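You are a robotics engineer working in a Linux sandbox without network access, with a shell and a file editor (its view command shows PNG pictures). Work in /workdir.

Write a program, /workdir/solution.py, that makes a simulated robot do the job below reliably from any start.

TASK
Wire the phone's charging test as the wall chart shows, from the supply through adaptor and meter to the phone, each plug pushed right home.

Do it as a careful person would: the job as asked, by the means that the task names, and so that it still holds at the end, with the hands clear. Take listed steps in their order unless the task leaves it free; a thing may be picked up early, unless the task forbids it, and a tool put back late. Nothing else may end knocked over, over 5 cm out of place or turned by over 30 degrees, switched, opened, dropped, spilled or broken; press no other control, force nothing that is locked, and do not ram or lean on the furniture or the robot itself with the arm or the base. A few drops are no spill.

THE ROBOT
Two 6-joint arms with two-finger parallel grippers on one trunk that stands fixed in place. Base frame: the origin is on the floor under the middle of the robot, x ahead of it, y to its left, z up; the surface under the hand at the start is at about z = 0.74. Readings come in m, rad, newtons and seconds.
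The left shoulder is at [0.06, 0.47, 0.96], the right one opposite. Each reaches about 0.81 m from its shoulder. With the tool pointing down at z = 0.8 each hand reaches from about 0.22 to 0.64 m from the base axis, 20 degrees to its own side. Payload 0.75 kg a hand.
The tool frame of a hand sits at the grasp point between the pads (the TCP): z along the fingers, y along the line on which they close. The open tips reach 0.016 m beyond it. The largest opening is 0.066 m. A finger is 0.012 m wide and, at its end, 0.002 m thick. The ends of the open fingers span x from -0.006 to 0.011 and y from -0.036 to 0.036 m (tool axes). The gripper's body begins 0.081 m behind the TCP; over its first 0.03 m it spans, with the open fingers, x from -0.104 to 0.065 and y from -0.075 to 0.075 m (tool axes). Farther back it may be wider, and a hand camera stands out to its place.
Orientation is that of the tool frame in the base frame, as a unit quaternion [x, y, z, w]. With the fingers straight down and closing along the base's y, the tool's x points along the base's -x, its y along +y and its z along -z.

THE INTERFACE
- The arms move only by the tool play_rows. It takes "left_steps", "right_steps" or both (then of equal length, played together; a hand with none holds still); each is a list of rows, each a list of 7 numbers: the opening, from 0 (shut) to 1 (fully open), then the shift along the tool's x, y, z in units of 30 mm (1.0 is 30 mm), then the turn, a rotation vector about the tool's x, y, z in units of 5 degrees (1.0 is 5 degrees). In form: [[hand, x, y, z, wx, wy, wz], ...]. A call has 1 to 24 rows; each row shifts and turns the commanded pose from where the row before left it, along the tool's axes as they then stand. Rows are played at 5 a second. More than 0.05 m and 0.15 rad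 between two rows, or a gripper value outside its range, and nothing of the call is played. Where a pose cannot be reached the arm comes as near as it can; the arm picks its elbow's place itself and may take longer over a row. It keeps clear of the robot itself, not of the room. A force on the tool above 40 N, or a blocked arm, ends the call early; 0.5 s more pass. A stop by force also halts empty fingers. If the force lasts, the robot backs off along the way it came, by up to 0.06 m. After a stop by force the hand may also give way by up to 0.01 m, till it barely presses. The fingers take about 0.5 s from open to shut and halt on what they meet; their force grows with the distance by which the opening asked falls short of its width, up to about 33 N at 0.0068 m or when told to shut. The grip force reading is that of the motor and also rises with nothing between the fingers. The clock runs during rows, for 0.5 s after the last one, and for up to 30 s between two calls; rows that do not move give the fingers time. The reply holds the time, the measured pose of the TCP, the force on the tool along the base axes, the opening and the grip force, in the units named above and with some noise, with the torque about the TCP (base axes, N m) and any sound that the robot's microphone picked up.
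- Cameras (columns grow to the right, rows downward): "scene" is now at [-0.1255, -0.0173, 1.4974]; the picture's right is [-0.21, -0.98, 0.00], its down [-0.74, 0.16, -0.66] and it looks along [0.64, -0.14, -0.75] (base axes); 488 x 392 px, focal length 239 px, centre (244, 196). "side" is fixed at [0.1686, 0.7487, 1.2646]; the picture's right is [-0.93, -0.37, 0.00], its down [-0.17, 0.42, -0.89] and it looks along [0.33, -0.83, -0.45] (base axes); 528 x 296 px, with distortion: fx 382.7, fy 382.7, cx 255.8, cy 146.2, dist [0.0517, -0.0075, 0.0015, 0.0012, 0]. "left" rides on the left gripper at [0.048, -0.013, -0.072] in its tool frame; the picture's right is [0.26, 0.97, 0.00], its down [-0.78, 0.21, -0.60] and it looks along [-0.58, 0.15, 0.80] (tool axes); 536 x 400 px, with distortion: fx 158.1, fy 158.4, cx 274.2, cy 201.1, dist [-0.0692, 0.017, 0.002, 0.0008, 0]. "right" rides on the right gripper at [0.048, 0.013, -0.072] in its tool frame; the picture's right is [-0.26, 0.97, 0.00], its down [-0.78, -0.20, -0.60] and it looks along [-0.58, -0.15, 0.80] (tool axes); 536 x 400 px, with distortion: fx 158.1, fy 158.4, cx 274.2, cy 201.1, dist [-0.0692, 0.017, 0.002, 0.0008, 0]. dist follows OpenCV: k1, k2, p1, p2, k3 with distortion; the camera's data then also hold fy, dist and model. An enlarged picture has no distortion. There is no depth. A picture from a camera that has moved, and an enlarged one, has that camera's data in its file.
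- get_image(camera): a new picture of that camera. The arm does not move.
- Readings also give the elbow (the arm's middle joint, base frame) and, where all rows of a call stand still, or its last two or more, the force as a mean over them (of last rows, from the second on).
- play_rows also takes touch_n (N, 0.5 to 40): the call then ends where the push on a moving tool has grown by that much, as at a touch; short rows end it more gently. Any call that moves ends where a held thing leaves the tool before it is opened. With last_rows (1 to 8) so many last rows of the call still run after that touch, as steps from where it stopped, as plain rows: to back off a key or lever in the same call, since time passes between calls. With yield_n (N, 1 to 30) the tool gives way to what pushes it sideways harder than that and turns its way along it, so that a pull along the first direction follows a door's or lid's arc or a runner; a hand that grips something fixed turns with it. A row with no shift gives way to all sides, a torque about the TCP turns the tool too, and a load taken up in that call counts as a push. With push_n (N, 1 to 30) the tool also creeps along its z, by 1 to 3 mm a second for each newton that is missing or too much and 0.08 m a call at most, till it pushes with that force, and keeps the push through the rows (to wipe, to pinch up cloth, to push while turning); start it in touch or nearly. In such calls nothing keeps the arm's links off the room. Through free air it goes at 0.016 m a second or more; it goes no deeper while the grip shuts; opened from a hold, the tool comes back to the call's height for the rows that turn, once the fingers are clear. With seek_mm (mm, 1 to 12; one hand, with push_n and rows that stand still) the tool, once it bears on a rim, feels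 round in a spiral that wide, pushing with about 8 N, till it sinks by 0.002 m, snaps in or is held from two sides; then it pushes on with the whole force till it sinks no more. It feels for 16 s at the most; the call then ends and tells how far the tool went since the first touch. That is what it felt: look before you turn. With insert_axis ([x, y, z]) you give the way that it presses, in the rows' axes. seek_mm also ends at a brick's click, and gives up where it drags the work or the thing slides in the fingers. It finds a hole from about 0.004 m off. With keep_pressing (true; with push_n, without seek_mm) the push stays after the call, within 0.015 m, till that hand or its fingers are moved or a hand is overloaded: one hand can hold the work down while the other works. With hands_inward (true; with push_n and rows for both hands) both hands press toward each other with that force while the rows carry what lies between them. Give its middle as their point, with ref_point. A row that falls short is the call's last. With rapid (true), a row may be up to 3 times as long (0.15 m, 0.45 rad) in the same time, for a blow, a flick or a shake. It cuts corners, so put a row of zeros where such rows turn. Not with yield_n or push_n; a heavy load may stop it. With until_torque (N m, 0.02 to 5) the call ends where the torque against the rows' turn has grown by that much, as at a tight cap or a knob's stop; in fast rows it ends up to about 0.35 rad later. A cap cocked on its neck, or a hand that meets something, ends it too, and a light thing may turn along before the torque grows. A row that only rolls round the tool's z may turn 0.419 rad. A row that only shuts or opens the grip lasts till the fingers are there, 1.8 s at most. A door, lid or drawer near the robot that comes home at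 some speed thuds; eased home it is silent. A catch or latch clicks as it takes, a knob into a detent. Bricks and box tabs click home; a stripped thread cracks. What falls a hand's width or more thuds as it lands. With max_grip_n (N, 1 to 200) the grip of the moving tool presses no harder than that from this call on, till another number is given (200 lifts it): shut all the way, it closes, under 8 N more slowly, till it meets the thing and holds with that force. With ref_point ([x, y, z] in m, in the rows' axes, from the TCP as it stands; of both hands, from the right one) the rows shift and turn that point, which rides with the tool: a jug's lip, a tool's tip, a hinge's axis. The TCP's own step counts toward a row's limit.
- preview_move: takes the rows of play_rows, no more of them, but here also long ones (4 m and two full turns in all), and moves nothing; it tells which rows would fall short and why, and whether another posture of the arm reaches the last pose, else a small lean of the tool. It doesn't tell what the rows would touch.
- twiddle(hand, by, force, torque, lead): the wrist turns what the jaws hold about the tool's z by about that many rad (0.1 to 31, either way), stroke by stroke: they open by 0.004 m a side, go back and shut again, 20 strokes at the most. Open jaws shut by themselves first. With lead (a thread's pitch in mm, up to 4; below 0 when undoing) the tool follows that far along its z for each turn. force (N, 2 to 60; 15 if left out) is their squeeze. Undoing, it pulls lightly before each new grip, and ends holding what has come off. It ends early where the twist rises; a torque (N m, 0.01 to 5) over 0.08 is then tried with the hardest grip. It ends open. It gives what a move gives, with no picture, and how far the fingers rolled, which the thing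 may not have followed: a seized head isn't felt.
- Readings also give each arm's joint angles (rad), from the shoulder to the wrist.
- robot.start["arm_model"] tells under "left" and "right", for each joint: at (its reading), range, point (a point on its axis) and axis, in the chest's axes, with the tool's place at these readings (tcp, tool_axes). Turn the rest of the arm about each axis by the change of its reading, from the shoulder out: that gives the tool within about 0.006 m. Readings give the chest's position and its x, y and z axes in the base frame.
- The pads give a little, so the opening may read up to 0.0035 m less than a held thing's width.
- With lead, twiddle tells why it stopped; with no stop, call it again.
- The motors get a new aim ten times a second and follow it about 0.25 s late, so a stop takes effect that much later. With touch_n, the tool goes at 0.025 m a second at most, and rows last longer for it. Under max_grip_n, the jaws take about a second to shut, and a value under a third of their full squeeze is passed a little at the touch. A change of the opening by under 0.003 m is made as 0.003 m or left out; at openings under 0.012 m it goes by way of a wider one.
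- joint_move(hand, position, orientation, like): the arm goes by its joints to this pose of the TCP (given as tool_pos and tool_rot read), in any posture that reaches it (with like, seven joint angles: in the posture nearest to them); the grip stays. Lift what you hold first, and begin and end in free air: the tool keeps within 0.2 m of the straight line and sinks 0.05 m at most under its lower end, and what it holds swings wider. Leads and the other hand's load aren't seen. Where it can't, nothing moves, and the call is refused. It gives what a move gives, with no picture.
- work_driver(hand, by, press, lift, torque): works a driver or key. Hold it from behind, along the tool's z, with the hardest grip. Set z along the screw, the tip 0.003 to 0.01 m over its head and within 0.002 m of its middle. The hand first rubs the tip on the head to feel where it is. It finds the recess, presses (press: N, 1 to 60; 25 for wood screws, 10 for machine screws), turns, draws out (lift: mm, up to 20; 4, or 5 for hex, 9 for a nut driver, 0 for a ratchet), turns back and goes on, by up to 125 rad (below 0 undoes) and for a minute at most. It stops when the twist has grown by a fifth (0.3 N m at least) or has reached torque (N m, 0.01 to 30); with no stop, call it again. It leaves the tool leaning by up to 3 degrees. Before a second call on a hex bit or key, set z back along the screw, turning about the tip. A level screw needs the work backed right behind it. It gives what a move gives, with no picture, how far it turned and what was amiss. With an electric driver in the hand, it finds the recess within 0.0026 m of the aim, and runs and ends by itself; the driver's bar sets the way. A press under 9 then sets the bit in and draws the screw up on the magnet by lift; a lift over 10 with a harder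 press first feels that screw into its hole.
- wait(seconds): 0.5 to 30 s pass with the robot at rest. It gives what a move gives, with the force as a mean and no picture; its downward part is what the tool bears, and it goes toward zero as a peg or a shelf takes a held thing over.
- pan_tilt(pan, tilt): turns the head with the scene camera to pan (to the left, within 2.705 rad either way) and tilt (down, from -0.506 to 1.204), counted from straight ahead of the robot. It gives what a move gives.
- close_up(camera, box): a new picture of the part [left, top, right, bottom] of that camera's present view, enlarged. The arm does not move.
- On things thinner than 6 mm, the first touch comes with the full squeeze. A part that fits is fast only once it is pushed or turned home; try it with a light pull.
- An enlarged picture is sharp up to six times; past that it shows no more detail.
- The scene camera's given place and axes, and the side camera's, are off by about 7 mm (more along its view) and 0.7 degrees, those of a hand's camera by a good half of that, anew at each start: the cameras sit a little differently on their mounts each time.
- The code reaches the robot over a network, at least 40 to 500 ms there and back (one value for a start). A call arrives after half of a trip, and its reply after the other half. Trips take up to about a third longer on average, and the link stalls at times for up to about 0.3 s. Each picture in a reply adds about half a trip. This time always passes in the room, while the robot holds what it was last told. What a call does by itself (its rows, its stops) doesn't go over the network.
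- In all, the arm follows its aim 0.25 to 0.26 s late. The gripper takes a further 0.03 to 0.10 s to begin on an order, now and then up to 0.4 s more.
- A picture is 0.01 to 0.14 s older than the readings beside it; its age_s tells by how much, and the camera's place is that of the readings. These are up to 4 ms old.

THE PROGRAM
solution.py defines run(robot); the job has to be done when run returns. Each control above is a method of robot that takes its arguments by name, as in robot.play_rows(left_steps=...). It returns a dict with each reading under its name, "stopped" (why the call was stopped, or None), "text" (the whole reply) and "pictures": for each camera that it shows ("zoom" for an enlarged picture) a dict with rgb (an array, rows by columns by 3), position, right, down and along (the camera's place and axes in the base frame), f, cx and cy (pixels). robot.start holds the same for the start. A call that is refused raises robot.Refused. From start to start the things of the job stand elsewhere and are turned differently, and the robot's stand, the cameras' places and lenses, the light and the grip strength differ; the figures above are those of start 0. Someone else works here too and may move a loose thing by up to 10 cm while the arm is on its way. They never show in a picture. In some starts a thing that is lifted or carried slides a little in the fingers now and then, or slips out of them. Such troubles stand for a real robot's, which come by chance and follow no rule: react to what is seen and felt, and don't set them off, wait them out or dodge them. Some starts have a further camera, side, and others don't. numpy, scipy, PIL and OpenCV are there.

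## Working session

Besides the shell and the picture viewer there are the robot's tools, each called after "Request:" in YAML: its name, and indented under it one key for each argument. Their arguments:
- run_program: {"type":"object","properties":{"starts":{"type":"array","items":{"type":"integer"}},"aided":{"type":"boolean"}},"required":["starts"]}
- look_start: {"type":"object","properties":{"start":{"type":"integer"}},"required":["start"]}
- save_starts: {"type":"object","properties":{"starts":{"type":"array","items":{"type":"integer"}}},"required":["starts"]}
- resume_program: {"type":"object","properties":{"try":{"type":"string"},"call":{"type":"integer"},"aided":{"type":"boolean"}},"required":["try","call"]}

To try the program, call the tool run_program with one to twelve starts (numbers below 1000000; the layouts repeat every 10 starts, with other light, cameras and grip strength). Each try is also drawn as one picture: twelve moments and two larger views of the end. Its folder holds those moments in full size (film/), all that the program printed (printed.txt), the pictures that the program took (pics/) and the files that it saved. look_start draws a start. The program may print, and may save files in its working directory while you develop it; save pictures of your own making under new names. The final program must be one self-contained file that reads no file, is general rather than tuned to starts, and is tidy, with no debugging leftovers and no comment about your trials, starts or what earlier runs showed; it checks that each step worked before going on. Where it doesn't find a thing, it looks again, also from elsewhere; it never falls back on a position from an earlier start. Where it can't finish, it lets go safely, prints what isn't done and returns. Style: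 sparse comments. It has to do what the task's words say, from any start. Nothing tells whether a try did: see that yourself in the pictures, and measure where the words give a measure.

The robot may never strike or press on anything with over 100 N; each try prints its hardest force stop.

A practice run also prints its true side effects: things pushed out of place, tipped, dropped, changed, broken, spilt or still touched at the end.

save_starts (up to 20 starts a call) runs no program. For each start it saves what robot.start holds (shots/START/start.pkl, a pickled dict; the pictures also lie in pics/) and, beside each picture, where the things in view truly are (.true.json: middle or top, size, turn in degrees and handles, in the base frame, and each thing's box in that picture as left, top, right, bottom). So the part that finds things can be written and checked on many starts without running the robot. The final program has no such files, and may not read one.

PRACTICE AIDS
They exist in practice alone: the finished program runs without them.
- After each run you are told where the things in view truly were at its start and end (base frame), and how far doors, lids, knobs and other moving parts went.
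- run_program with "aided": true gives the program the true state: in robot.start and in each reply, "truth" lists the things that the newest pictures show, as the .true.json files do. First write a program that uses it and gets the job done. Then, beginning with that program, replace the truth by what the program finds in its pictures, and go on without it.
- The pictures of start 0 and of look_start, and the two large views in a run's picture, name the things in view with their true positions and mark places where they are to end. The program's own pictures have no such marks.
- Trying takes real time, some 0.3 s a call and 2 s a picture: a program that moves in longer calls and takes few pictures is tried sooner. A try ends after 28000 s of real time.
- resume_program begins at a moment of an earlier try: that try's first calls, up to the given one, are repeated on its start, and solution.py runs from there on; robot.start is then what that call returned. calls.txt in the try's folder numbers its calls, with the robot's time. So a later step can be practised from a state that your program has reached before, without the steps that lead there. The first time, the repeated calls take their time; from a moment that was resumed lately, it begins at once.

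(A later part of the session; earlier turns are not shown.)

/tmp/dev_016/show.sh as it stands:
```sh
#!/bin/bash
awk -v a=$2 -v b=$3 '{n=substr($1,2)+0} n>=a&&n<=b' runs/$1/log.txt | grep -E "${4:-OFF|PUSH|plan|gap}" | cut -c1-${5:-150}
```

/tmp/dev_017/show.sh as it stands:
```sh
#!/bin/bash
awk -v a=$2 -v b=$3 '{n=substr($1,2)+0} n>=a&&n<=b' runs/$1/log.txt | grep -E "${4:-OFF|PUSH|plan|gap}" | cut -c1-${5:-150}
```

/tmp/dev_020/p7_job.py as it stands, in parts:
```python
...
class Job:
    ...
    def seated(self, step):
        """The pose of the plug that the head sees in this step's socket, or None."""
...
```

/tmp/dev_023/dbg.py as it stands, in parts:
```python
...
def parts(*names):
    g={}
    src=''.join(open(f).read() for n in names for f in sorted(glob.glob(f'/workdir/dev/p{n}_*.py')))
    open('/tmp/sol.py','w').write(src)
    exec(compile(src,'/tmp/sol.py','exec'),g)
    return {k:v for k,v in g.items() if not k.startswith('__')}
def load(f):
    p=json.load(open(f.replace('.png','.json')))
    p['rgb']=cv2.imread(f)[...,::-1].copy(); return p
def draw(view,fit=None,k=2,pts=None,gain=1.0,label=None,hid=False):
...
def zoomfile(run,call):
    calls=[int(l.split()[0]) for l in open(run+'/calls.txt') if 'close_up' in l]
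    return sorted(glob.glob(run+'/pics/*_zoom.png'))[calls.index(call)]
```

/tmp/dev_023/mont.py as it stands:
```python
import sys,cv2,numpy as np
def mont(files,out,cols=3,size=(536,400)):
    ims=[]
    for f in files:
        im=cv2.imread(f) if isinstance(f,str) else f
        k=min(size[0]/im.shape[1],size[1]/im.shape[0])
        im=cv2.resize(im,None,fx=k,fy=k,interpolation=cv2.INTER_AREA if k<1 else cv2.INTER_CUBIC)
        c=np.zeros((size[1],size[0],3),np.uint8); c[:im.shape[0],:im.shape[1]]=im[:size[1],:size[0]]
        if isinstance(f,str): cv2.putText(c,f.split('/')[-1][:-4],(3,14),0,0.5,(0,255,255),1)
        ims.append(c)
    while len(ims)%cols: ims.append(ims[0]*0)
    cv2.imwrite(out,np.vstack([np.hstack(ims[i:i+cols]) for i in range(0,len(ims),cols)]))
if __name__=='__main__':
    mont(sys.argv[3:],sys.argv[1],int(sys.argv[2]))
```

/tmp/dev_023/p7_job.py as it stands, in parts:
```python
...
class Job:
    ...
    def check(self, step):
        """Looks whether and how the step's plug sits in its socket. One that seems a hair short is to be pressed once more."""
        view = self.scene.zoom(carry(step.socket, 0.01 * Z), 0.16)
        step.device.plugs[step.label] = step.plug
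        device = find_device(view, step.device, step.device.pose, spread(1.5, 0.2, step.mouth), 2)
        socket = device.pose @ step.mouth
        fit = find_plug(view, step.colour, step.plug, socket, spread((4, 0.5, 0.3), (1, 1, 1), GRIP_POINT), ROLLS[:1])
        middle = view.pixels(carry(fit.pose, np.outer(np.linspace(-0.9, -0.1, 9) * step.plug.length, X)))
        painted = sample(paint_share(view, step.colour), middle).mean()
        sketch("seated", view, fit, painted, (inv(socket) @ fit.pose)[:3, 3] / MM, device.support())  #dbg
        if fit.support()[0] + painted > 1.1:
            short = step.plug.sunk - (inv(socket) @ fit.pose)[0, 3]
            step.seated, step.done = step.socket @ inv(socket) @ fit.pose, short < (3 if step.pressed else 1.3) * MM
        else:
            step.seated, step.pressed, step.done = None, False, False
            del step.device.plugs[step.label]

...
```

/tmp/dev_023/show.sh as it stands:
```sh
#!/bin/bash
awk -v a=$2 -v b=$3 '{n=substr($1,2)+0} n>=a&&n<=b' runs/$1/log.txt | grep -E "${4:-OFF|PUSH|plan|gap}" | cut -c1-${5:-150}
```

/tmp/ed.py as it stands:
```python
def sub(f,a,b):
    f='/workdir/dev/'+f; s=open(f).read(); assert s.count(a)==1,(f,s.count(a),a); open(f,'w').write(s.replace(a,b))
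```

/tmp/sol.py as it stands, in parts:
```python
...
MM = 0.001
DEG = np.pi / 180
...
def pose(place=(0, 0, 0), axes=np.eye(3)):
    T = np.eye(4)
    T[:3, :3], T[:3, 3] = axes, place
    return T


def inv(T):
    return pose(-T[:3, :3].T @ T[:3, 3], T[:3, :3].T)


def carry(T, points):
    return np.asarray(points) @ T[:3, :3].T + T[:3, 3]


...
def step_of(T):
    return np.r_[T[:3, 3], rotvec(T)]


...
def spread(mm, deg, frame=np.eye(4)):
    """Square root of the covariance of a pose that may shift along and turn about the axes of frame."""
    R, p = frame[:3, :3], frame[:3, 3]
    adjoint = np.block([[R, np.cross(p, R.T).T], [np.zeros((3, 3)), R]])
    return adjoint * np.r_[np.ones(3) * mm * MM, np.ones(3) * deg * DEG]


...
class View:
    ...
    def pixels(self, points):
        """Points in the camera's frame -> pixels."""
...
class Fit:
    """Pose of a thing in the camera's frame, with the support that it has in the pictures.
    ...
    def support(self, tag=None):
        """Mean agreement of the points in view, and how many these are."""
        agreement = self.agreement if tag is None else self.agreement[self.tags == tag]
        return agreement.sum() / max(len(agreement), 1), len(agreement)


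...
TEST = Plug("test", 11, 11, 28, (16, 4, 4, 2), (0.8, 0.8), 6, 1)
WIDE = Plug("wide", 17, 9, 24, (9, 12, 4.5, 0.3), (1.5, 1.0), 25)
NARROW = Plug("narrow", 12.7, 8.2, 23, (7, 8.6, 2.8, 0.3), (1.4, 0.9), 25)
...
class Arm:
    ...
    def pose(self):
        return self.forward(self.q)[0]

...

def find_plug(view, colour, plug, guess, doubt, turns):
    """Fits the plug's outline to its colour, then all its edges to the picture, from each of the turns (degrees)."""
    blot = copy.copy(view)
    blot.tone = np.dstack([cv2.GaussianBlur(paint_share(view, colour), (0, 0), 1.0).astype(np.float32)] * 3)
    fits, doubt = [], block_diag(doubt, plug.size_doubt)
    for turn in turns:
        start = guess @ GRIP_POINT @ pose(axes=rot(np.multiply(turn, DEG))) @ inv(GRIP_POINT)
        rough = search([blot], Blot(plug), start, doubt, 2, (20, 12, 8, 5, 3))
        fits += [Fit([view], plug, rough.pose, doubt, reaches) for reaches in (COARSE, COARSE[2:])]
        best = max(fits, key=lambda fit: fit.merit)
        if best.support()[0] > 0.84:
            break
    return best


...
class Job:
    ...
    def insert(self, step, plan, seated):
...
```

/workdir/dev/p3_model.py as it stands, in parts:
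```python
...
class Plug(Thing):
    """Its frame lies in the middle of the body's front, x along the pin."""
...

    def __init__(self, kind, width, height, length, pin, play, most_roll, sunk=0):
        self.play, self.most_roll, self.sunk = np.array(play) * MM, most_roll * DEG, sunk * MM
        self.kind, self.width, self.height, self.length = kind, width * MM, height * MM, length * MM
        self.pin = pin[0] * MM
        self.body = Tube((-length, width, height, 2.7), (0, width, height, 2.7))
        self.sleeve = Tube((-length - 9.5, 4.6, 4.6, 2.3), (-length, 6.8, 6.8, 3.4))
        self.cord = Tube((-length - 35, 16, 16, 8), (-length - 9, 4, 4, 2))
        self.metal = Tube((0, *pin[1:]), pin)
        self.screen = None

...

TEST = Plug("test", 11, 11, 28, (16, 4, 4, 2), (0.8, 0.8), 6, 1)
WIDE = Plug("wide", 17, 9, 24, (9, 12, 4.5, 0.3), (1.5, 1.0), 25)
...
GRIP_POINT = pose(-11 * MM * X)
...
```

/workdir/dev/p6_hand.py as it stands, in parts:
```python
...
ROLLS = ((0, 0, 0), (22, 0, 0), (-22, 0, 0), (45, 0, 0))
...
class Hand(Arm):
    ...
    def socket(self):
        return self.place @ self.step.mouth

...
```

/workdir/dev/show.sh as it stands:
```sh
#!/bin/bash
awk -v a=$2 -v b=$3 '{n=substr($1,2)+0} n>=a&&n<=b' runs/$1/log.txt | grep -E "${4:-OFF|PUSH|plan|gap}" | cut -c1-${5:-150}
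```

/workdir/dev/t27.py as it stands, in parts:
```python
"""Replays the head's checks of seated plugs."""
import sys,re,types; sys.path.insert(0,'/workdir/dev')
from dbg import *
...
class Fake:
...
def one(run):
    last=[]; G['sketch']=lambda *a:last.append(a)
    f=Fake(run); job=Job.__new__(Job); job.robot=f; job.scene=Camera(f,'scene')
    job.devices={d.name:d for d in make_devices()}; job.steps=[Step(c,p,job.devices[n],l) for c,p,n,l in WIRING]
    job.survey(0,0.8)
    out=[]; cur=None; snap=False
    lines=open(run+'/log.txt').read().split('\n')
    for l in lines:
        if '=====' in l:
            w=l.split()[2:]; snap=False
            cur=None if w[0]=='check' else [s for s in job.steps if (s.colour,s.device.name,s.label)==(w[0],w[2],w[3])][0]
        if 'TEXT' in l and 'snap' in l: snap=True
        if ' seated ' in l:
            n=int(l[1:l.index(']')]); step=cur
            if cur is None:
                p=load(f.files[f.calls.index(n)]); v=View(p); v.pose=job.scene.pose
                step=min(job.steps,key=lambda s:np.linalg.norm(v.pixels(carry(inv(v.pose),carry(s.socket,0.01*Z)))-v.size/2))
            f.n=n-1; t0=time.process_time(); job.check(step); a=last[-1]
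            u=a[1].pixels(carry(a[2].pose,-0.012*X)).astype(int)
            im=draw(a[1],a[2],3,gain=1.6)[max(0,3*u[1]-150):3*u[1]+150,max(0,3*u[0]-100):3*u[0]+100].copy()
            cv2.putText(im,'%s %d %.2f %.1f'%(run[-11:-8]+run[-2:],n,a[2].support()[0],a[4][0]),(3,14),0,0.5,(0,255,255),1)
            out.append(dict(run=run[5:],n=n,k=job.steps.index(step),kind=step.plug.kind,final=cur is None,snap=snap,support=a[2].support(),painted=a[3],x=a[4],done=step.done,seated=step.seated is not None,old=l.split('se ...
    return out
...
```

View /tmp/m.png

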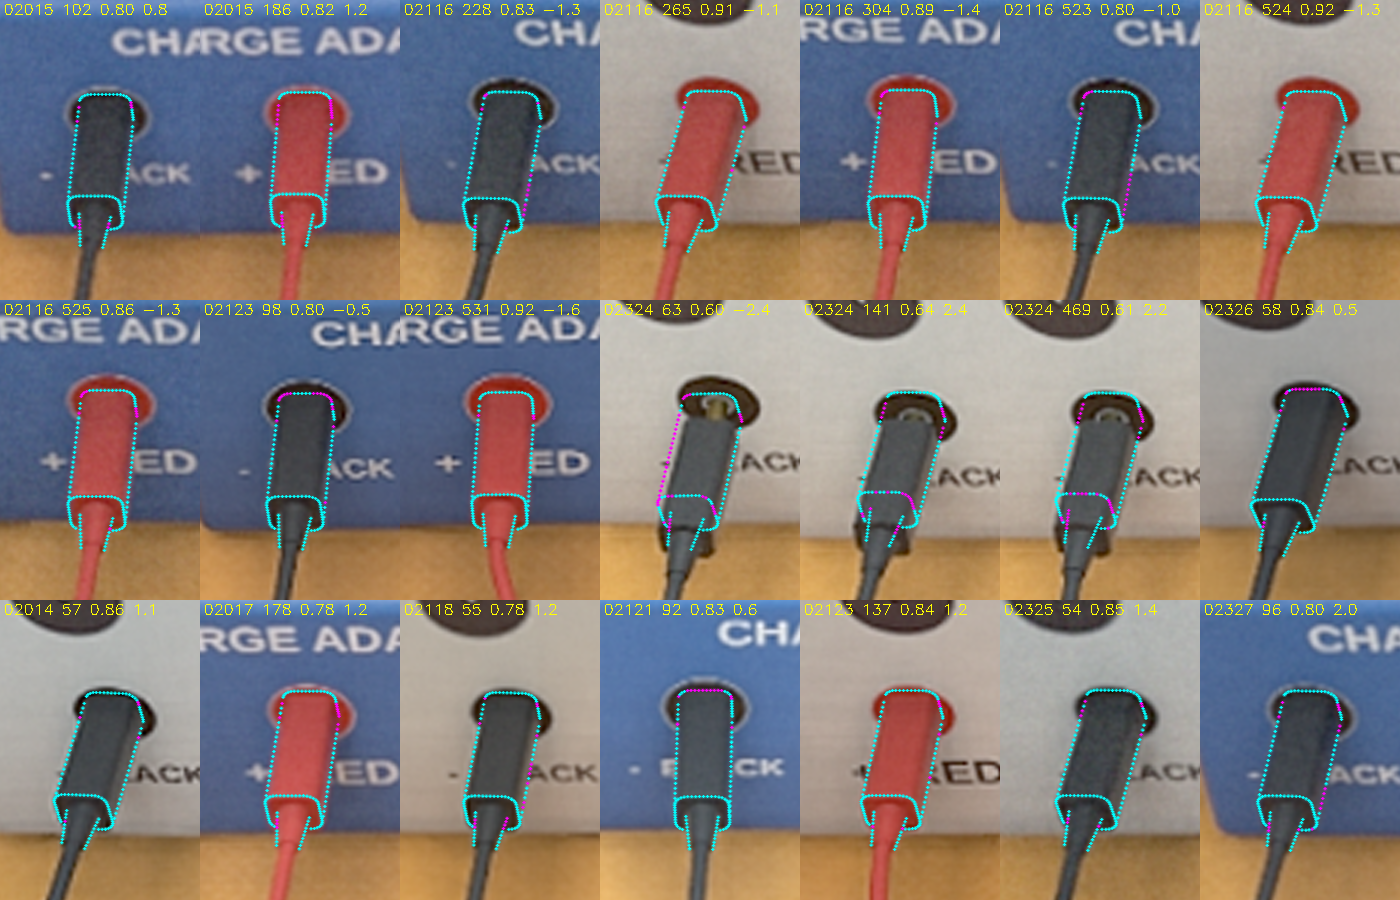

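```bash
cd /workdir; cat > dev/t28.py <<'EOF'
"""Caches the views of the head's checks."""
import sys; sys.path.insert(0,'/workdir/dev')
from t27 import *
def grab(run):
    out=[]; old=G['find_plug']
    def fp(view,colour,plug,socket,*a):
        out.append(dict(file=os.path.abspath(CUR[0].files[CUR[0].calls.index(CUR[0].n)]),colour=colour,socket=socket)); return old(view,colour,plug,socket,*a)
    G['find_plug']=fp
    init=Fake.__init__
    def ini(s,r): init(s,r); CUR[:]=[s]
    Fake.__init__=ini
    R=one(run); G['find_plug']=old; Fake.__init__=init
    for r,o in zip(R,out): r.update(o); del r['im']
    return R
CUR=[]
runs=sorted(sum([glob.glob(x) for x in sys.argv[1:]],[]))
with Pool(2) as p: R=sum(p.map(grab,runs,1),[])
pickle.dump(R,open('/tmp/t28.pkl','wb'))
EOF
python3 dev/t28.py 'runs/02[013]_*'
cat > dev/t29.py <<'EOF'
import sys; sys.path.insert(0,'/workdir/dev')
from dbg import *
G=parts(1,2,3,4,5,6,7); globals().update(G)
from multiprocessing import Pool
KIND=dict(test=TEST,wide=WIDE,narrow=NARROW)
R=[r for r in pickle.load(open('/tmp/t28.pkl','rb')) if r['seated']]
class Rear(Thing):
    def __init__(s,p): s.p=p
    def edges(s,T):
        e=s.p.edges(T); return e[e.at[:,0]<-3*MM]
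def one(r):
    view=View(load(r['file'])); plug=KIND[r['kind']]; out=[]; ims=[]
    for thing,roll in ((plug,4),(Rear(plug),4)):
        doubt=spread((1.5,0.4,0.3),(roll if plug is TEST else 1,0.7,0.7))
        fits=[Fit([view],thing,r['socket']@pose(x*MM*X),doubt,(4,3,2,1.5)) for x in np.arange(1,-plug.pin/MM+2,-2)]
        fit=max(fits,key=lambda f:f.merit); s=step_of(inv(r['socket'])@fit.pose)
        out.append([s[0]/MM,fit.support()[0],s[3]/DEG])
        u=view.pixels(carry(fit.pose,-0.012*X)).astype(int)
        im=draw(view,fit,3,gain=1.6)[max(0,3*u[1]-150):3*u[1]+150,max(0,3*u[0]-100):3*u[0]+100].copy()
        cv2.putText(im,'%s %d %.2f %.1f'%(r['run'][:3]+r['run'][-2:],r['n'],fit.support()[0],s[0]/MM),(3,14),0,0.5,(0,255,255),1); ims.append(im)
    return np.array(out),ims
with Pool(2) as p: O=p.map(one,R,4)
np.set_printoptions(precision=2,suppress=True)
for k in range(8):
    v=np.array([np.r_[r['x'][0],o[:,0],o[:,1]] for r,(o,_) in zip(R,O) if r['k']==k and r['done'] and r['support'][0]>0.72])
    print(k,len(v),'mean',v.mean(0),'sd',v.std(0),'min',v.min(0))
ims=[]
for r,(o,im) in zip(R,O):
    if not r['done'] or r['support'][0]<0.72 or np.abs(o[:,0]-r['x'][0]).max()>1.3:
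        print(r['run'],r['n'],r['k'],'%.2f %.1f'%(r['support'][0],r['x'][0]),o.ravel())
        if r['support'][0]<0.72 or np.abs(o[:,0]-r['x'][0]).max()>1.3: ims+=im
mont(ims[:24],'/tmp/m.png',8,(200,300))
EOF
time python3 dev/t29.py
```

```text
0 30 mean [ 0.91 -0.05  0.3   0.85  0.9 ] sd [0.32 0.79 0.25 0.03 0.03] min [ 0.29 -1.08 -0.11  0.79  0.84]
1 31 mean [ 0.92 -0.13  0.12  0.85  0.9 ] sd [0.52 0.82 0.46 0.05 0.04] min [-0.06 -1.15 -0.88  0.78  0.83]
2 32 mean [1.03 0.21 0.19 0.82 0.88] sd [0.43 1.03 0.28 0.03 0.03] min [-0.18 -1.05 -0.24  0.76  0.83]
3 29 mean [1.4  0.22 0.26 0.82 0.9 ] sd [0.46 1.04 0.48 0.04 0.04] min [ 0.21 -1.69 -0.84  0.72  0.77]
4 28 mean [ 0.24  0.19 -0.01  0.93  0.91] sd [0.36 0.34 0.43 0.02 0.02] min [-0.59 -0.52 -1.08  0.86  0.85]
5 32 mean [-0.01 -0.03 -0.58  0.86  0.84] sd [0.19 0.18 0.26 0.04 0.04] min [-0.56 -0.38 -1.09  0.79  0.75]
6 32 mean [-0.07 -0.22  0.14  0.91  0.91] sd [0.25 0.29 0.33 0.04 0.04] min [-0.8  -1.05 -0.92  0.83  0.81]
7 32 mean [1.02 0.7  0.45 0.83 0.89] sd [0.38 0.35 0.3  0.02 0.02] min [ 0.22  0.   -0.08  0.78  0.82]
020_start14 135 2 0.79 0.6 [-0.97  0.86  3.12  0.02  0.89  3.29]
020_start14 174 3 0.83 1.4 [-0.25  0.82  0.53  0.5   0.9   0.44]
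020_start14 323 0 0.84 0.7 [-0.63  0.89  3.36  0.24  0.94  3.33]
020_start14 324 1 0.79 1.3 [-1.15  0.82  6.19  0.18  0.86  5.04]
020_start14 325 2 0.77 0.6 [-1.04  0.82  4.32 -0.24  0.87  3.68]
020_start14 326 3 0.83 1.5 [-0.38  0.82  0.61  0.36  0.89  0.56]
020_start15 143 2 0.79 1.4 [ 1.54  0.78  5.77 -0.06  0.84  5.42]
020_start15 365 0 0.84 1.2 [-1.08  0.84  5.75  0.4   0.9   5.67]
020_start17 58 0 0.85 1.0 [-0.65  0.84  2.98  0.45  0.91  2.99]
020_start17 100 1 0.79 0.8 [-0.68  0.79  3.23  0.25  0.84  3.38]
020_start17 178 3 0.78 1.2 [-0.45  0.77  0.46  0.    0.86  0.78]
020_start17 369 3 0.79 1.3 [-0.27  0.75 -0.03  0.37  0.85  0.17]
020_start19 93 1 0.83 1.6 [0.09 0.82 1.97 0.73 0.88 2.18]
020_start19 172 3 0.80 1.8 [-0.03  0.82  0.87  0.33  0.88  0.8 ]
020_start19 324 1 0.84 1.5 [0.12 0.84 1.63 0.39 0.89 2.01]
020_start19 325 2 0.83 1.0 [-0.59  0.84  1.75  0.26  0.9   1.4 ]
020_start19 326 3 0.80 1.7 [0.06 0.81 0.73 0.34 0.88 0.65]
021_start16 228 1 0.83 -1.3 [-1.69  0.87  4.74 -1.64  0.89  4.45]
021_start16 265 2 0.91 -1.1 [-1.4   0.91  3.35 -0.96  0.94  4.39]
021_start16 304 3 0.89 -1.4 [-1.48  0.92  1.48 -1.3   0.95  1.58]
021_start16 346 4 0.90 -2.1 [-2.04  0.88  0.03 -2.75  0.89  0.03]
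021_start16 523 1 0.80 -1.0 [-1.3   0.87  4.8  -1.12  0.88  4.79]
021_start16 524 2 0.92 -1.3 [-1.21  0.92  2.99 -1.06  0.95  4.21]
021_start16 525 3 0.86 -1.3 [-1.55  0.87  1.58 -1.39  0.94  1.84]
021_start16 526 4 0.90 -2.0 [-1.91  0.88  0.01 -2.6   0.89  0.01]
021_start18 170 3 0.81 0.7 [-1.14  0.88  1.25 -0.84  0.92  1.19]
021_start18 318 0 0.76 1.0 [-0.84  0.81  4.66  0.02  0.85  5.55]
021_start18 319 1 0.86 0.5 [-0.96  0.93  1.92 -0.55  0.97  2.08]
021_start18 320 2 0.77 1.4 [-0.98  0.83  3.13  0.05  0.86  2.65]
021_start18 321 3 0.83 0.8 [-0.8   0.86  0.96 -0.56  0.94  1.07]
021_start20 324 0 0.82 0.9 [-0.7   0.83  4.8   0.17  0.89  5.27]
021_start20 701 0 0.79 0.5 [-0.84  0.86  5.71 -0.    0.9   5.99]
021_start20 703 2 0.81 0.9 [-1.05  0.83  6.23  0.34  0.9   5.49]
021_start21 408 0 0.78 1.0 [-0.84  0.81  3.69  0.34  0.84  4.95]
021_start22 185 3 0.80 2.0 [0.09 0.83 2.3  0.52 0.9  2.1 ]
021_start22 389 2 0.82 1.0 [-0.36  0.83  2.16 -0.01  0.89  2.11]
021_start22 390 3 0.81 1.9 [0.06 0.83 1.93 0.47 0.89 2.12]
021_start23 98 1 0.80 -0.5 [-0.97  0.91  5.02 -0.35  0.94  5.18]
021_start23 178 3 0.84 1.2 [-1.04  0.85  2.05 -0.43  0.94  2.08]
021_start23 530 2 0.81 0.8 [-0.58  0.82  3.49  0.29  0.89  3.54]
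021_start23 531 3 0.92 -1.6 [-1.87  0.93  3.87 -1.84  0.97  4.07]
023_start23 184 3 0.82 1.3 [-1.04  0.84  1.83 -0.57  0.93  1.65]
023_start23 396 1 0.80 0.8 [-0.62  0.88  5.46 -0.27  0.93  5.75]
023_start23 397 2 0.80 1.0 [-0.57  0.81  3.19  0.13  0.87  3.63]
023_start23 398 3 0.73 1.2 [-1.69  0.72  0.3  -0.09  0.77  0.64]
023_start24 63 0 0.60 -2.4 [-9.24  0.87  7.88 -9.33  0.85  5.05]
023_start24 141 0 0.64 2.4 [-5.44  0.87  7.8  -4.81  0.89  6.6 ]
023_start24 179 1 0.76 0.3 [-1.04  0.88  4.19 -0.88  0.91  4.82]
023_start24 259 3 0.83 1.5 [-0.47  0.84  1.19  0.52  0.92  0.9 ]
023_start24 469 0 0.61 2.2 [-5.18  0.88  7.87 -5.12  0.9   6.61]
023_start24 470 1 0.79 0.9 [-0.75  0.85  4.37 -0.29  0.89  4.59]
023_start24 471 2 0.83 1.1 [-0.87  0.83  3.7  -0.11  0.87  3.11]
023_start24 472 3 0.84 1.5 [-0.36  0.84  0.94  0.    0.92  1.06]
023_start25 245 3 0.81 1.4 [1.29 0.79 0.69 0.04 0.89 0.54]
023_start26 98 1 0.82 0.4 [-1.05  0.87  3.57 -0.11  0.92  4.32]
023_start26 191 0 0.68 1.7 [-2.02  0.91 -4.04 -1.97  0.92 -2.48]
023_start26 232 1 0.82 0.7 [-0.65  0.83  3.71  0.18  0.9   4.42]
023_start26 429 0 0.69 1.9 [-1.96  0.92 -3.91 -1.9   0.93 -2.4 ]
023_start26 430 1 0.82 0.8 [-0.91  0.85  3.57 -0.02  0.92  4.26]
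023_start27 138 2 0.78 0.9 [-0.79  0.8   2.74  0.15  0.87  2.72]
023_start27 339 2 0.80 0.9 [-0.48  0.78  3.14 -0.17  0.86  2.69]
023_start28 94 1 0.87 1.6 [-0.03  0.88 -0.28  0.53  0.93 -0.06]
023_start28 339 0 0.81 1.2 [-0.87  0.81  4.68  0.54  0.86  4.64]
023_start28 340 1 0.86 1.6 [-0.14  0.89 -0.1   0.37  0.95 -0.19]
023_start28 341 2 0.82 1.4 [-0.92  0.8   3.18  0.03  0.84  3.42]
023_start28 342 3 0.85 1.6 [-0.21  0.82 -0.63  0.65  0.92 -0.41]
real	0m31.634s
user	1m1.727s
sys	0m0.642s
```

View /tmp/m.png

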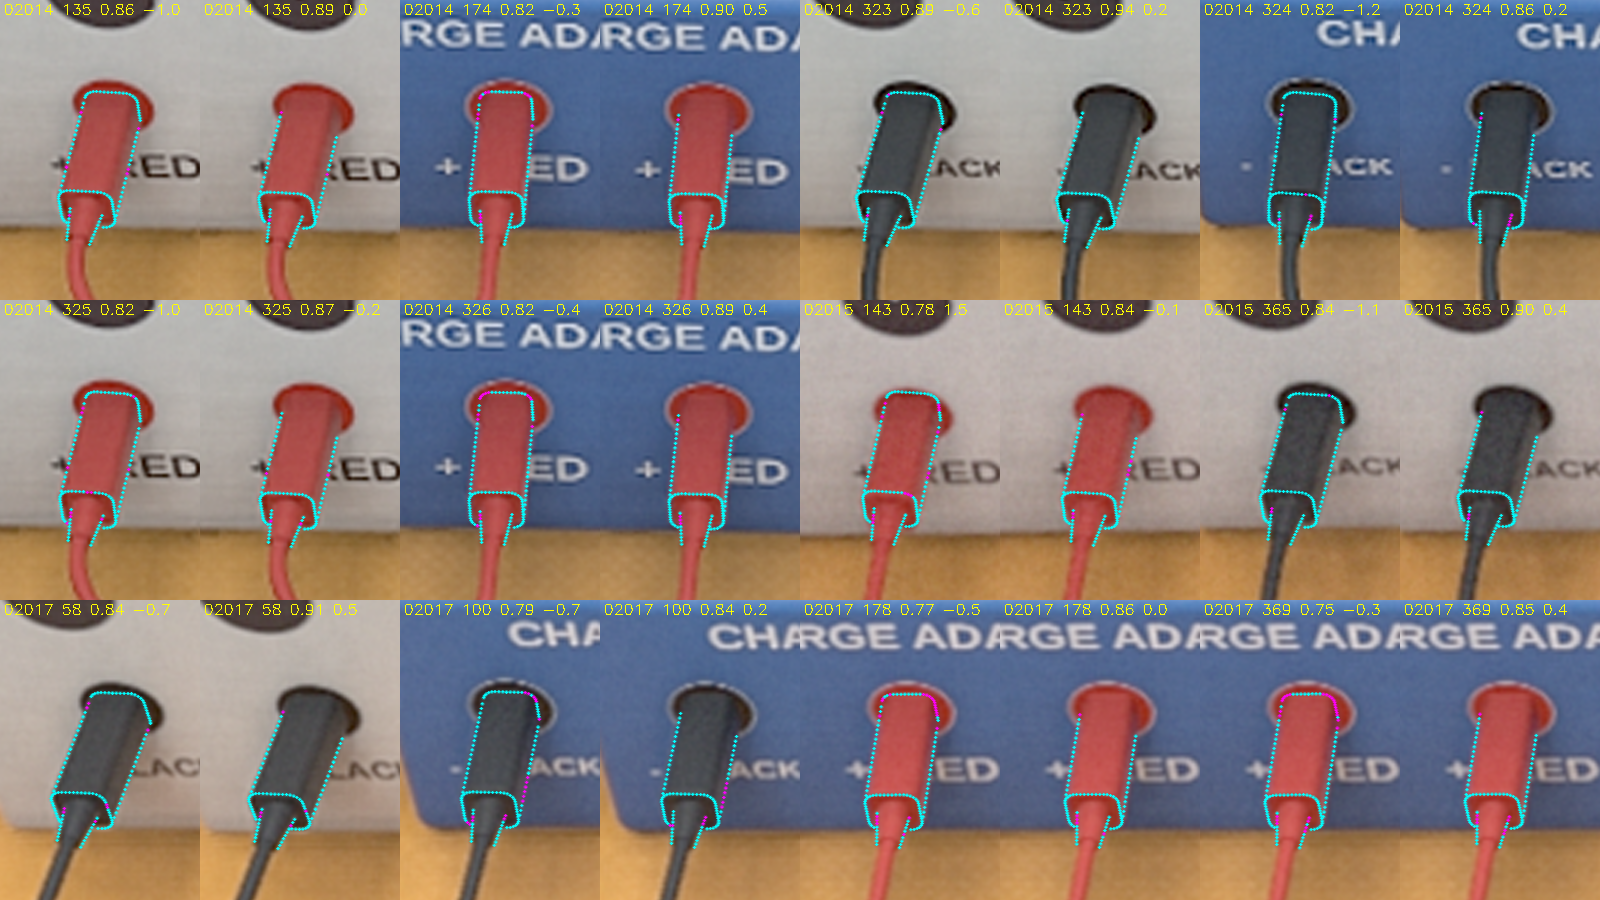

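```bash
cd /workdir; cat > /tmp/e1.py <<'EOF'
exec(open('/tmp/ed.py').read())
sub('p3_model.py','''    def __init__(self, kind, width, height, length, pin, play, most_roll, sunk=0):
        self.play, self.most_roll, self.sunk = np.array(play) * MM, most_roll * DEG, sunk * MM
''','''    def __init__(self, kind, width, height, length, pin, play, most_roll):
        self.play, self.most_roll = np.array(play) * MM, most_roll * DEG
''')
sub('p3_model.py','''(0.8, 0.8), 6, 1)''','''(0.8, 0.8), 6)''')
sub('p3_model.py','''TEST = Plug("test"''','''class Seated(Thing):
    """A plug in its socket. A jack's ring has the colour of its test plug, so that plug's front is left out."""

    def __init__(self, plug):
        self.plug = plug

    def edges(self, T):
        whole = self.plug.edges(T)
        return whole[whole.at[:, 0] < -3 * MM] if self.plug is TEST else whole


TEST = Plug("test"''')
sub('p7_job.py','''        fit = find_plug(view, step.colour, step.plug, socket, spread((4, 0.5, 0.3), (1, 1, 1), GRIP_POINT), ROLLS[:1])
''','''        doubt = spread((1.5, 0.4, 0.3), (4 if step.plug is TEST else 1, 0.7, 0.7))
        fit = max((Fit([view], Seated(step.plug), socket @ pose(x * X), doubt, (4, 3, 2, 1.5))
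                   for x in np.arange(MM, 2 * MM - step.plug.pin, -2 * MM)), key=lambda fit: fit.merit)
''')
sub('p7_job.py','''        if fit.support()[0] + painted > 1.1:
            short = step.plug.sunk - (inv(socket) @ fit.pose)[0, 3]
            step.seated, step.done = step.socket @ inv(socket) @ fit.pose, short < (3 if step.pressed else 1.3) * MM
''','''        if fit.support()[0] + painted > 1.25:
            step.seated = inv(socket) @ fit.pose
            step.done = -step.seated[0, 3] < (1.8 if step.pressed else 1.1) * MM
''')
EOF
python3 /tmp/e1.py; grep -n "seated" dev/p7_job.py dev/p6_hand.py; dev/show.sh 023_start25 130 202 'OFF|PUSH|plan|gap|TEXT|SETB|TAP' 110
```

```text
dev/p7_job.py:22:        self.seated, self.pressed, self.done = None, False, False
dev/p7_job.py:101:        loose = [other.plug for other in lead if other.seated is None or other is step]
dev/p7_job.py:173:        sketch("seated", view, fit, painted, (inv(socket) @ fit.pose)[:3, 3] / MM, device.support())  #dbg
dev/p7_job.py:175:            step.seated = inv(socket) @ fit.pose
dev/p7_job.py:176:            step.done = -step.seated[0, 3] < (1.8 if step.pressed else 1.1) * MM
dev/p7_job.py:178:            step.seated, step.pressed, step.done = None, False, False
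dev/p7_job.py:315:    def insert(self, step, plan, seated):
dev/p7_job.py:327:            if not seated:
dev/p7_job.py:330:            if not seated:
dev/p7_job.py:332:            if not (seated and hand.press_in(step)):
dev/p7_job.py:346:        if step.seated is not None and self.wariness(step.seated) < 2:
dev/p7_job.py:348:            plan = self.best_plan(step.plug, [(0, step.seated, step.socket)], holds[:6], 0.012)
dev/p7_job.py:350:                self.tried.append(step.seated)
[131] OFF [9.5 -1.1 1.8] [-0.017 -0.473 -0.026] [-25.3 4.8 5.3]
[131] PUSH 20
[133] OFF [9.8 -1.2 2.0] [0.082 -0.710 -0.412] [-31.6 7.0 6.9]
[133] PUSH 23
[135] OFF [10.3 -1.2 2.1] [0.16 -0.92 -0.57] [-33.2 7.1 6.2]
[135] PUSH 26
[137] OFF [10.4 -1.1 2.6] [0.27 -1.25 -0.75] [-36.3 6.2 6.1]
[139] TAP True [0.200 0.200]
[140] OFF [-0.66 -1.55 -1.45] [-0.109 0.541 -0.447] [-9.9 2.1 2.3]
[141] TAP True [0.200 0.200]
[142] OFF [-0.500 0.731 -0.667] [-0.231 0.091 0.162] [-14.8 5.7 5.3]
[142] PUSH 8
[144] OFF [-0.47 0.58 -0.90] [-0.435 0.272 0.448] [-16.0 1.5 5.6]
[146] TAP True [0.200 0.400]
[147] OFF [-0.368 0.558 0.434] [-0.205 0.073 0.420] [-9.4 0.6 5.4]
[147] PUSH 8
[149] OFF [-0.279 0.417 0.403] [-0.188 -0.006 0.347] [-18.4 5.5 6.4]
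[151] TAP True [-0.200 0.400]
[152] OFF [-0.390 0.600 -0.018] [-0.151 0.464 0.132] [-12.4 4.3 4.4]
[152] PUSH 8
[154] OFF [-0.309 0.550 -0.180] [-0.377 0.605 0.599] [-19.9 5.7 5.5]
[156] TAP True [-0.400 0.400]
[157] OFF [2.61 -1.21 2.37] [-0.029 -0.716 -0.361] [-5.0 1.6 2.9]
[157] PUSH 8
[159] OFF [4.3 -1.1 2.0] [-0.186 0.309 -0.084] [-11.7 3.6 2.2]
[159] PUSH 11
[161] OFF [6.9 -1.0 2.1] [-0.346 -0.322 -0.242] [-11.0 2.6 1.6]
[161] PUSH 14
[163] OFF [8.5 -1.1 2.0] [-0.235 -0.027 -0.455] [-18.3 4.6 2.1]
[163] PUSH 17
[165] OFF [9.0 -1.1 2.1] [-0.135 -0.356 -0.345] [-26.9 6.8 8.3]
[165] PUSH 20
[167] OFF [9.7 -1.1 2.3] [-0.09 -0.86 -0.24] [-29.9 6.5 8.3]
[167] PUSH 23
[169] OFF [10.0 -1.1 2.1] [-0.034 -0.546 -0.331] [-30.9 5.4 5.0]
[169] PUSH 26
[171] OFF [9.9 -1.1 2.1] [0.020 -0.356 -0.410] [-35.1 7.3 5.8]
[171] PUSH 29
[173] OFF [12.8 -0.8 2.6] [-0.27 -1.43 -1.07] [-29.6 2.5 1.9]
[174] TEXT (heard: snap)
[175] TEXT (heard: pop)
[175] TAP True [-0.400 0.400]
[176] OFF [-0.44 0.88 0.58] [0.065 -0.065 0.173] [-6.7 -0.8 3.1]
[177] TAP True [-0.400 0.400]
[178] OFF [-0.293 0.596 0.623] [0.115 0.304 -0.035] [-12.8 4.1 4.5]
[178] PUSH 8
[180] OFF [-0.197 0.550 0.640] [-0.078 0.189 0.455] [-14.1 2.9 4.3]
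[182] TAP True [-0.600 0.200]
[183] OFF [-0.29 1.97 0.72] [0.076 0.428 -0.086] [-10.4 5.0 4.5]
[184] TAP True [-0.600 0.200]
[185] OFF [1.89 -0.85 2.19] [0.166 -0.487 -0.235] [-6.1 2.4 2.0]
[185] PUSH 8
[187] OFF [3.15 -0.88 1.81] [0.000 0.346 -0.213] [-10.3 2.2 1.3]
[187] PUSH 11
[189] OFF [5.4 -0.9 1.8] [-0.022 -0.253 -0.110] [-12.0 -0.4 1.4]
[189] PUSH 14
[191] OFF [7.8 -0.7 0.7] [0.06 1.28 -0.54] [-15.0 1.0 -0.5]
[191] PUSH 17
[193] OFF [10.9 -0.6 0.3] [-0.192 0.772 0.221] [-16.7 -0.8 1.5]
[193] PUSH 20
[194] TEXT (heard: snap)
[195] OFF [14.9 -0.2 0.9] [0.255 -0.200 -0.400] [-16.3 -0.4 -1.6]
[195] PUSH 13
```

```bash
cd /workdir; ls runs/024_start26/pics | tail -8; cat solution.py | tail -20; dev/show.sh 023_start26 98 152 'OFF|PUSH|plan|gap|TEXT|SETB|#' 150 | cut -c1-130 | tail -42; ls runs/023_start26/film
```

```text
162_zoom.json
162_zoom.png
163_zoom.json
163_zoom.png
164_zoom.json
164_zoom.png
165_zoom.json
165_zoom.png
import numpy as np, cv2
def run(robot):
    print(list(robot.start["pictures"]))
    for cam,box in (("scene",[90,110,230,250]),("left",[0,0,536,400]),("side",[0,0,528,296]),("right",[0,0,536,400])):
        try:
            r=robot.close_up(camera=cam,box=box); cv2.imwrite("v_%s.png"%cam,r["pictures"]["zoom"]["rgb"][...,::-1])
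        except Exception as e: print(cam,e)
[117] #61 held (0.817 97) [-0.070 -0.120 -0.193] [0.054 0.616 -0.110]
[117] #62 device (0.713 82) [-2.57 1.34 -1.34] [-0.30 -1.74 -0.26] (0.872 23)
[117] OFF [-15.9 -1.8 0.4] [0.27 2.58 0.16] [-5.3 3.7 3.0]
[119] #63 held (0.816 99) [0.100 -0.037 0.050] [0.040 -0.243 -0.104]
[119] #64 device (0.619 76) [0.06 -1.55 -0.17] [-0.172 -0.015 -0.160] (0.846 13)
[119] OFF [-3.5 0.3 0.0] [-0.171 -0.287 -0.125] [-6.3 2.5 3.8]
[121] #65 held (0.823 99) [0.062 -0.023 -0.012] [0.019 -0.050 -0.084]
[121] #66 device (0.654 77) [-0.479 0.415 -0.107] [0.30 2.86 0.66] (0.849 15)
[121] OFF [-3.10 0.02 0.24] [-0.18 -2.97 -0.85] [-5.4 2.3 3.1]
[123] #67 held (0.802 98) [0.028 0.001 0.028] [0.072 -0.142 -0.073]
[123] #68 device (0.66 72) [-0.03 1.09 -0.47] [0.166 0.085 -0.052] (0.853 8)
[123] OFF [3.7 -0.0 0.5] [-0.04 -1.59 -0.38] [-8.1 1.6 3.1]
[123] PUSH 8
[125] #69 held (0.793 97) [-0.030 0.099 -0.017] [0.020 0.200 0.205]
[125] #70 device (0.814 60) [0.00 1.18 -0.71] [0.125 0.101 0.018] (0.877 8)
[125] OFF [7.6 -0.1 0.0] [0.362 -0.365 -0.080] [-12.2 2.7 2.5]
[125] PUSH 11
[127] #71 held (0.809 97) [-0.007 -0.024 -0.058] [0.054 0.121 -0.057]
[127] #72 device (0.751 61) [0.442 -0.162 0.323] [0.016 0.079 -0.060] (0.813 7)
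[127] OFF [11.9 -0.2 0.0] [0.521 -0.307 -0.494] [-13.9 2.7 2.1]
[127] PUSH 14
[129] #73 held (0.794 98) [-0.298 -0.042 0.075] [0.029 0.123 -0.075]
[129] #74 device (0.757 60) [0.92 0.50 0.01] [0.006 0.066 0.019] (0.806 6)
[129] OFF [13.3 -0.2 0.1] [0.780 -0.240 -0.601] [-21.7 2.8 4.3]
[129] PUSH 17
[130] TEXT (heard: snap)
[131] #75 held (0.813 100) [-0.101 -0.029 0.021] [-0.059 0.094 -0.032]
[131] #76 device (0.729 63) [-0.169 0.224 -0.571] [-0.037 0.124 0.043] (0.693 7)
[131] OFF [17.0 -0.3 0.2] [0.499 -0.365 -0.430] [-24.7 2.4 4.6]
[131] PUSH 13
[136] TEXT (stopped in row 4 (left hand): the force on the tool passed its limit at 40 N (the readings are from after the stop); t
[138] TEXT (stopped in row 4 (left hand): the force on the tool passed its limit at 40 N (the readings are from after the stop); t
[140] TEXT (stopped in row 4 (left hand): the force on the tool passed its limit at 40 N (the readings are from after the stop); t
[141] #77 seated (0.454 128) 0.333 [1.65 -0.01 0.12] (0.419 329)
[143] #78 spot (0.904 128) (1.14) 0.904 [0.419 0.113 0.743] -25.8
[143] plan left 40/0 0.384 [0.92 0.63 2.02 0.95 -0.37 -0.57] [0.60 0.45 2.19 1.14 -0.39 -0.64]
[144] TEXT (stopped (left hand): the force on the tool passed its limit at 69 N (the readings are from after the stop); the comman
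[146] TEXT (stopped in row 4 (left hand): the force on the tool passed its limit at 40 N (the readings are from after the stop); t
[148] TEXT (stopped in row 4 (left hand): the force on the tool passed its limit at 40 N (the readings are from after the stop); t
[150] TEXT (stopped in row 3 (left hand): the force on the tool passed its limit at 40 N (the readings are from after the stop); t
[150] SETBACK the left arm met something
[151] #79 seated (0.412 128) 0.499 [2.09 -0.06 -0.07] (0.434 330)
00_0s.png
01_17s.png
02_55s.png
03_80s.png
04_124s.png
05_155s.png
06_223s.png
07_278s.png
08_389s.png
09_480s.png
10_629s.png
11_689s.png
```

```bash
cd /workdir; python3 - <<'EOF'
import sys; sys.path.insert(0,'dev')
from dbg import *
import glob
fs=sorted(glob.glob('runs/024_start26/v_*.png'))
print(fs)
ims=[cv2.imread(f) for f in fs]+[cv2.imread(zoomfile('runs/023_start26',n)) for n in (104,108,112,114,117)]
ims=[(255*(i/255.)**0.7).astype(np.uint8) for i in ims]
mont(ims,'/tmp/m.png',3,(500,380))
EOF
```

```text
['runs/024_start26/v_left.png', 'runs/024_start26/v_right.png', 'runs/024_start26/v_scene.png', 'runs/024_start26/v_side.png']Traceback (most recent call last):
  File "<stdin>", line 6, in <module>
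  File "/workdir/dev/dbg.py", line 33, in zoomfile
    return sorted(glob.glob(run+'/pics/*_zoom.png'))[calls.index(call)]
                                                     ~~~~~~~~~~~^^^^^^
ValueError: 108 is not in list
```

View /tmp/m.png

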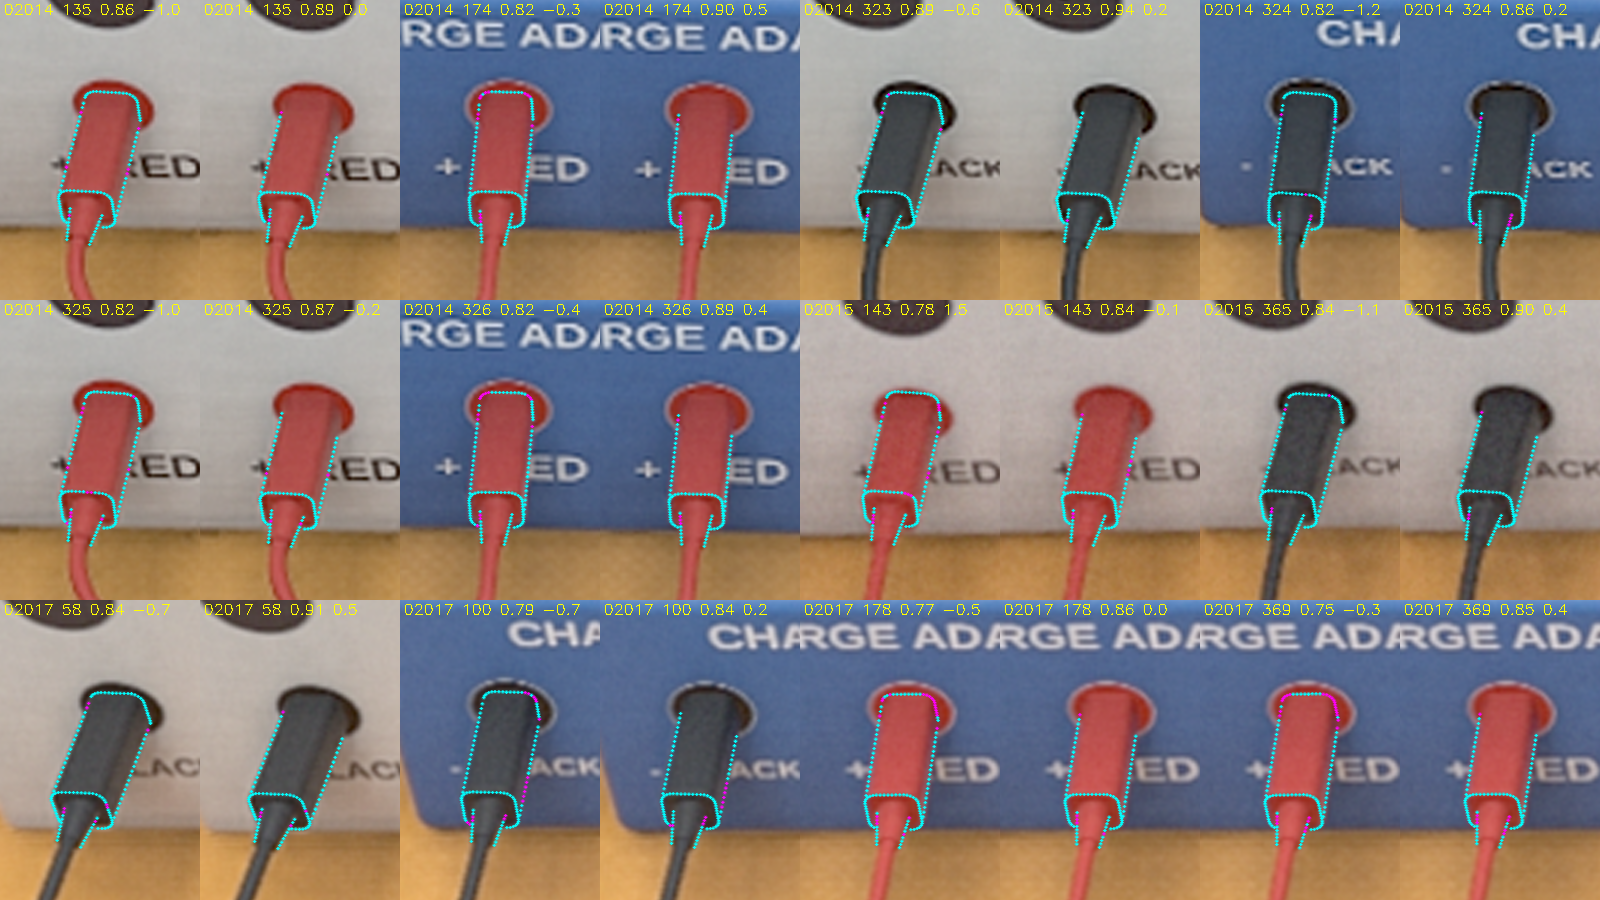

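```bash
cd /workdir; python3 - <<'EOF'
import sys; sys.path.insert(0,'dev')
from dbg import *
import glob
fs=sorted(glob.glob('runs/024_start26/v_*.png'))
calls=[int(l.split()[0]) for l in open('runs/023_start26/calls.txt') if 'close_up' in l]
ns=[n for n in calls if 104<n<118]; print(ns)
ims=[cv2.imread(f) for f in fs if 'right' not in f]+[cv2.imread(zoomfile('runs/023_start26',n)) for n in ns[-4:-1]]
ims=[(255*(i/255.)**0.7).astype(np.uint8) for i in ims]
mont(ims,'/tmp/m.png',3,(500,380))
EOF
```

```text
[107, 112, 114, 117]
```

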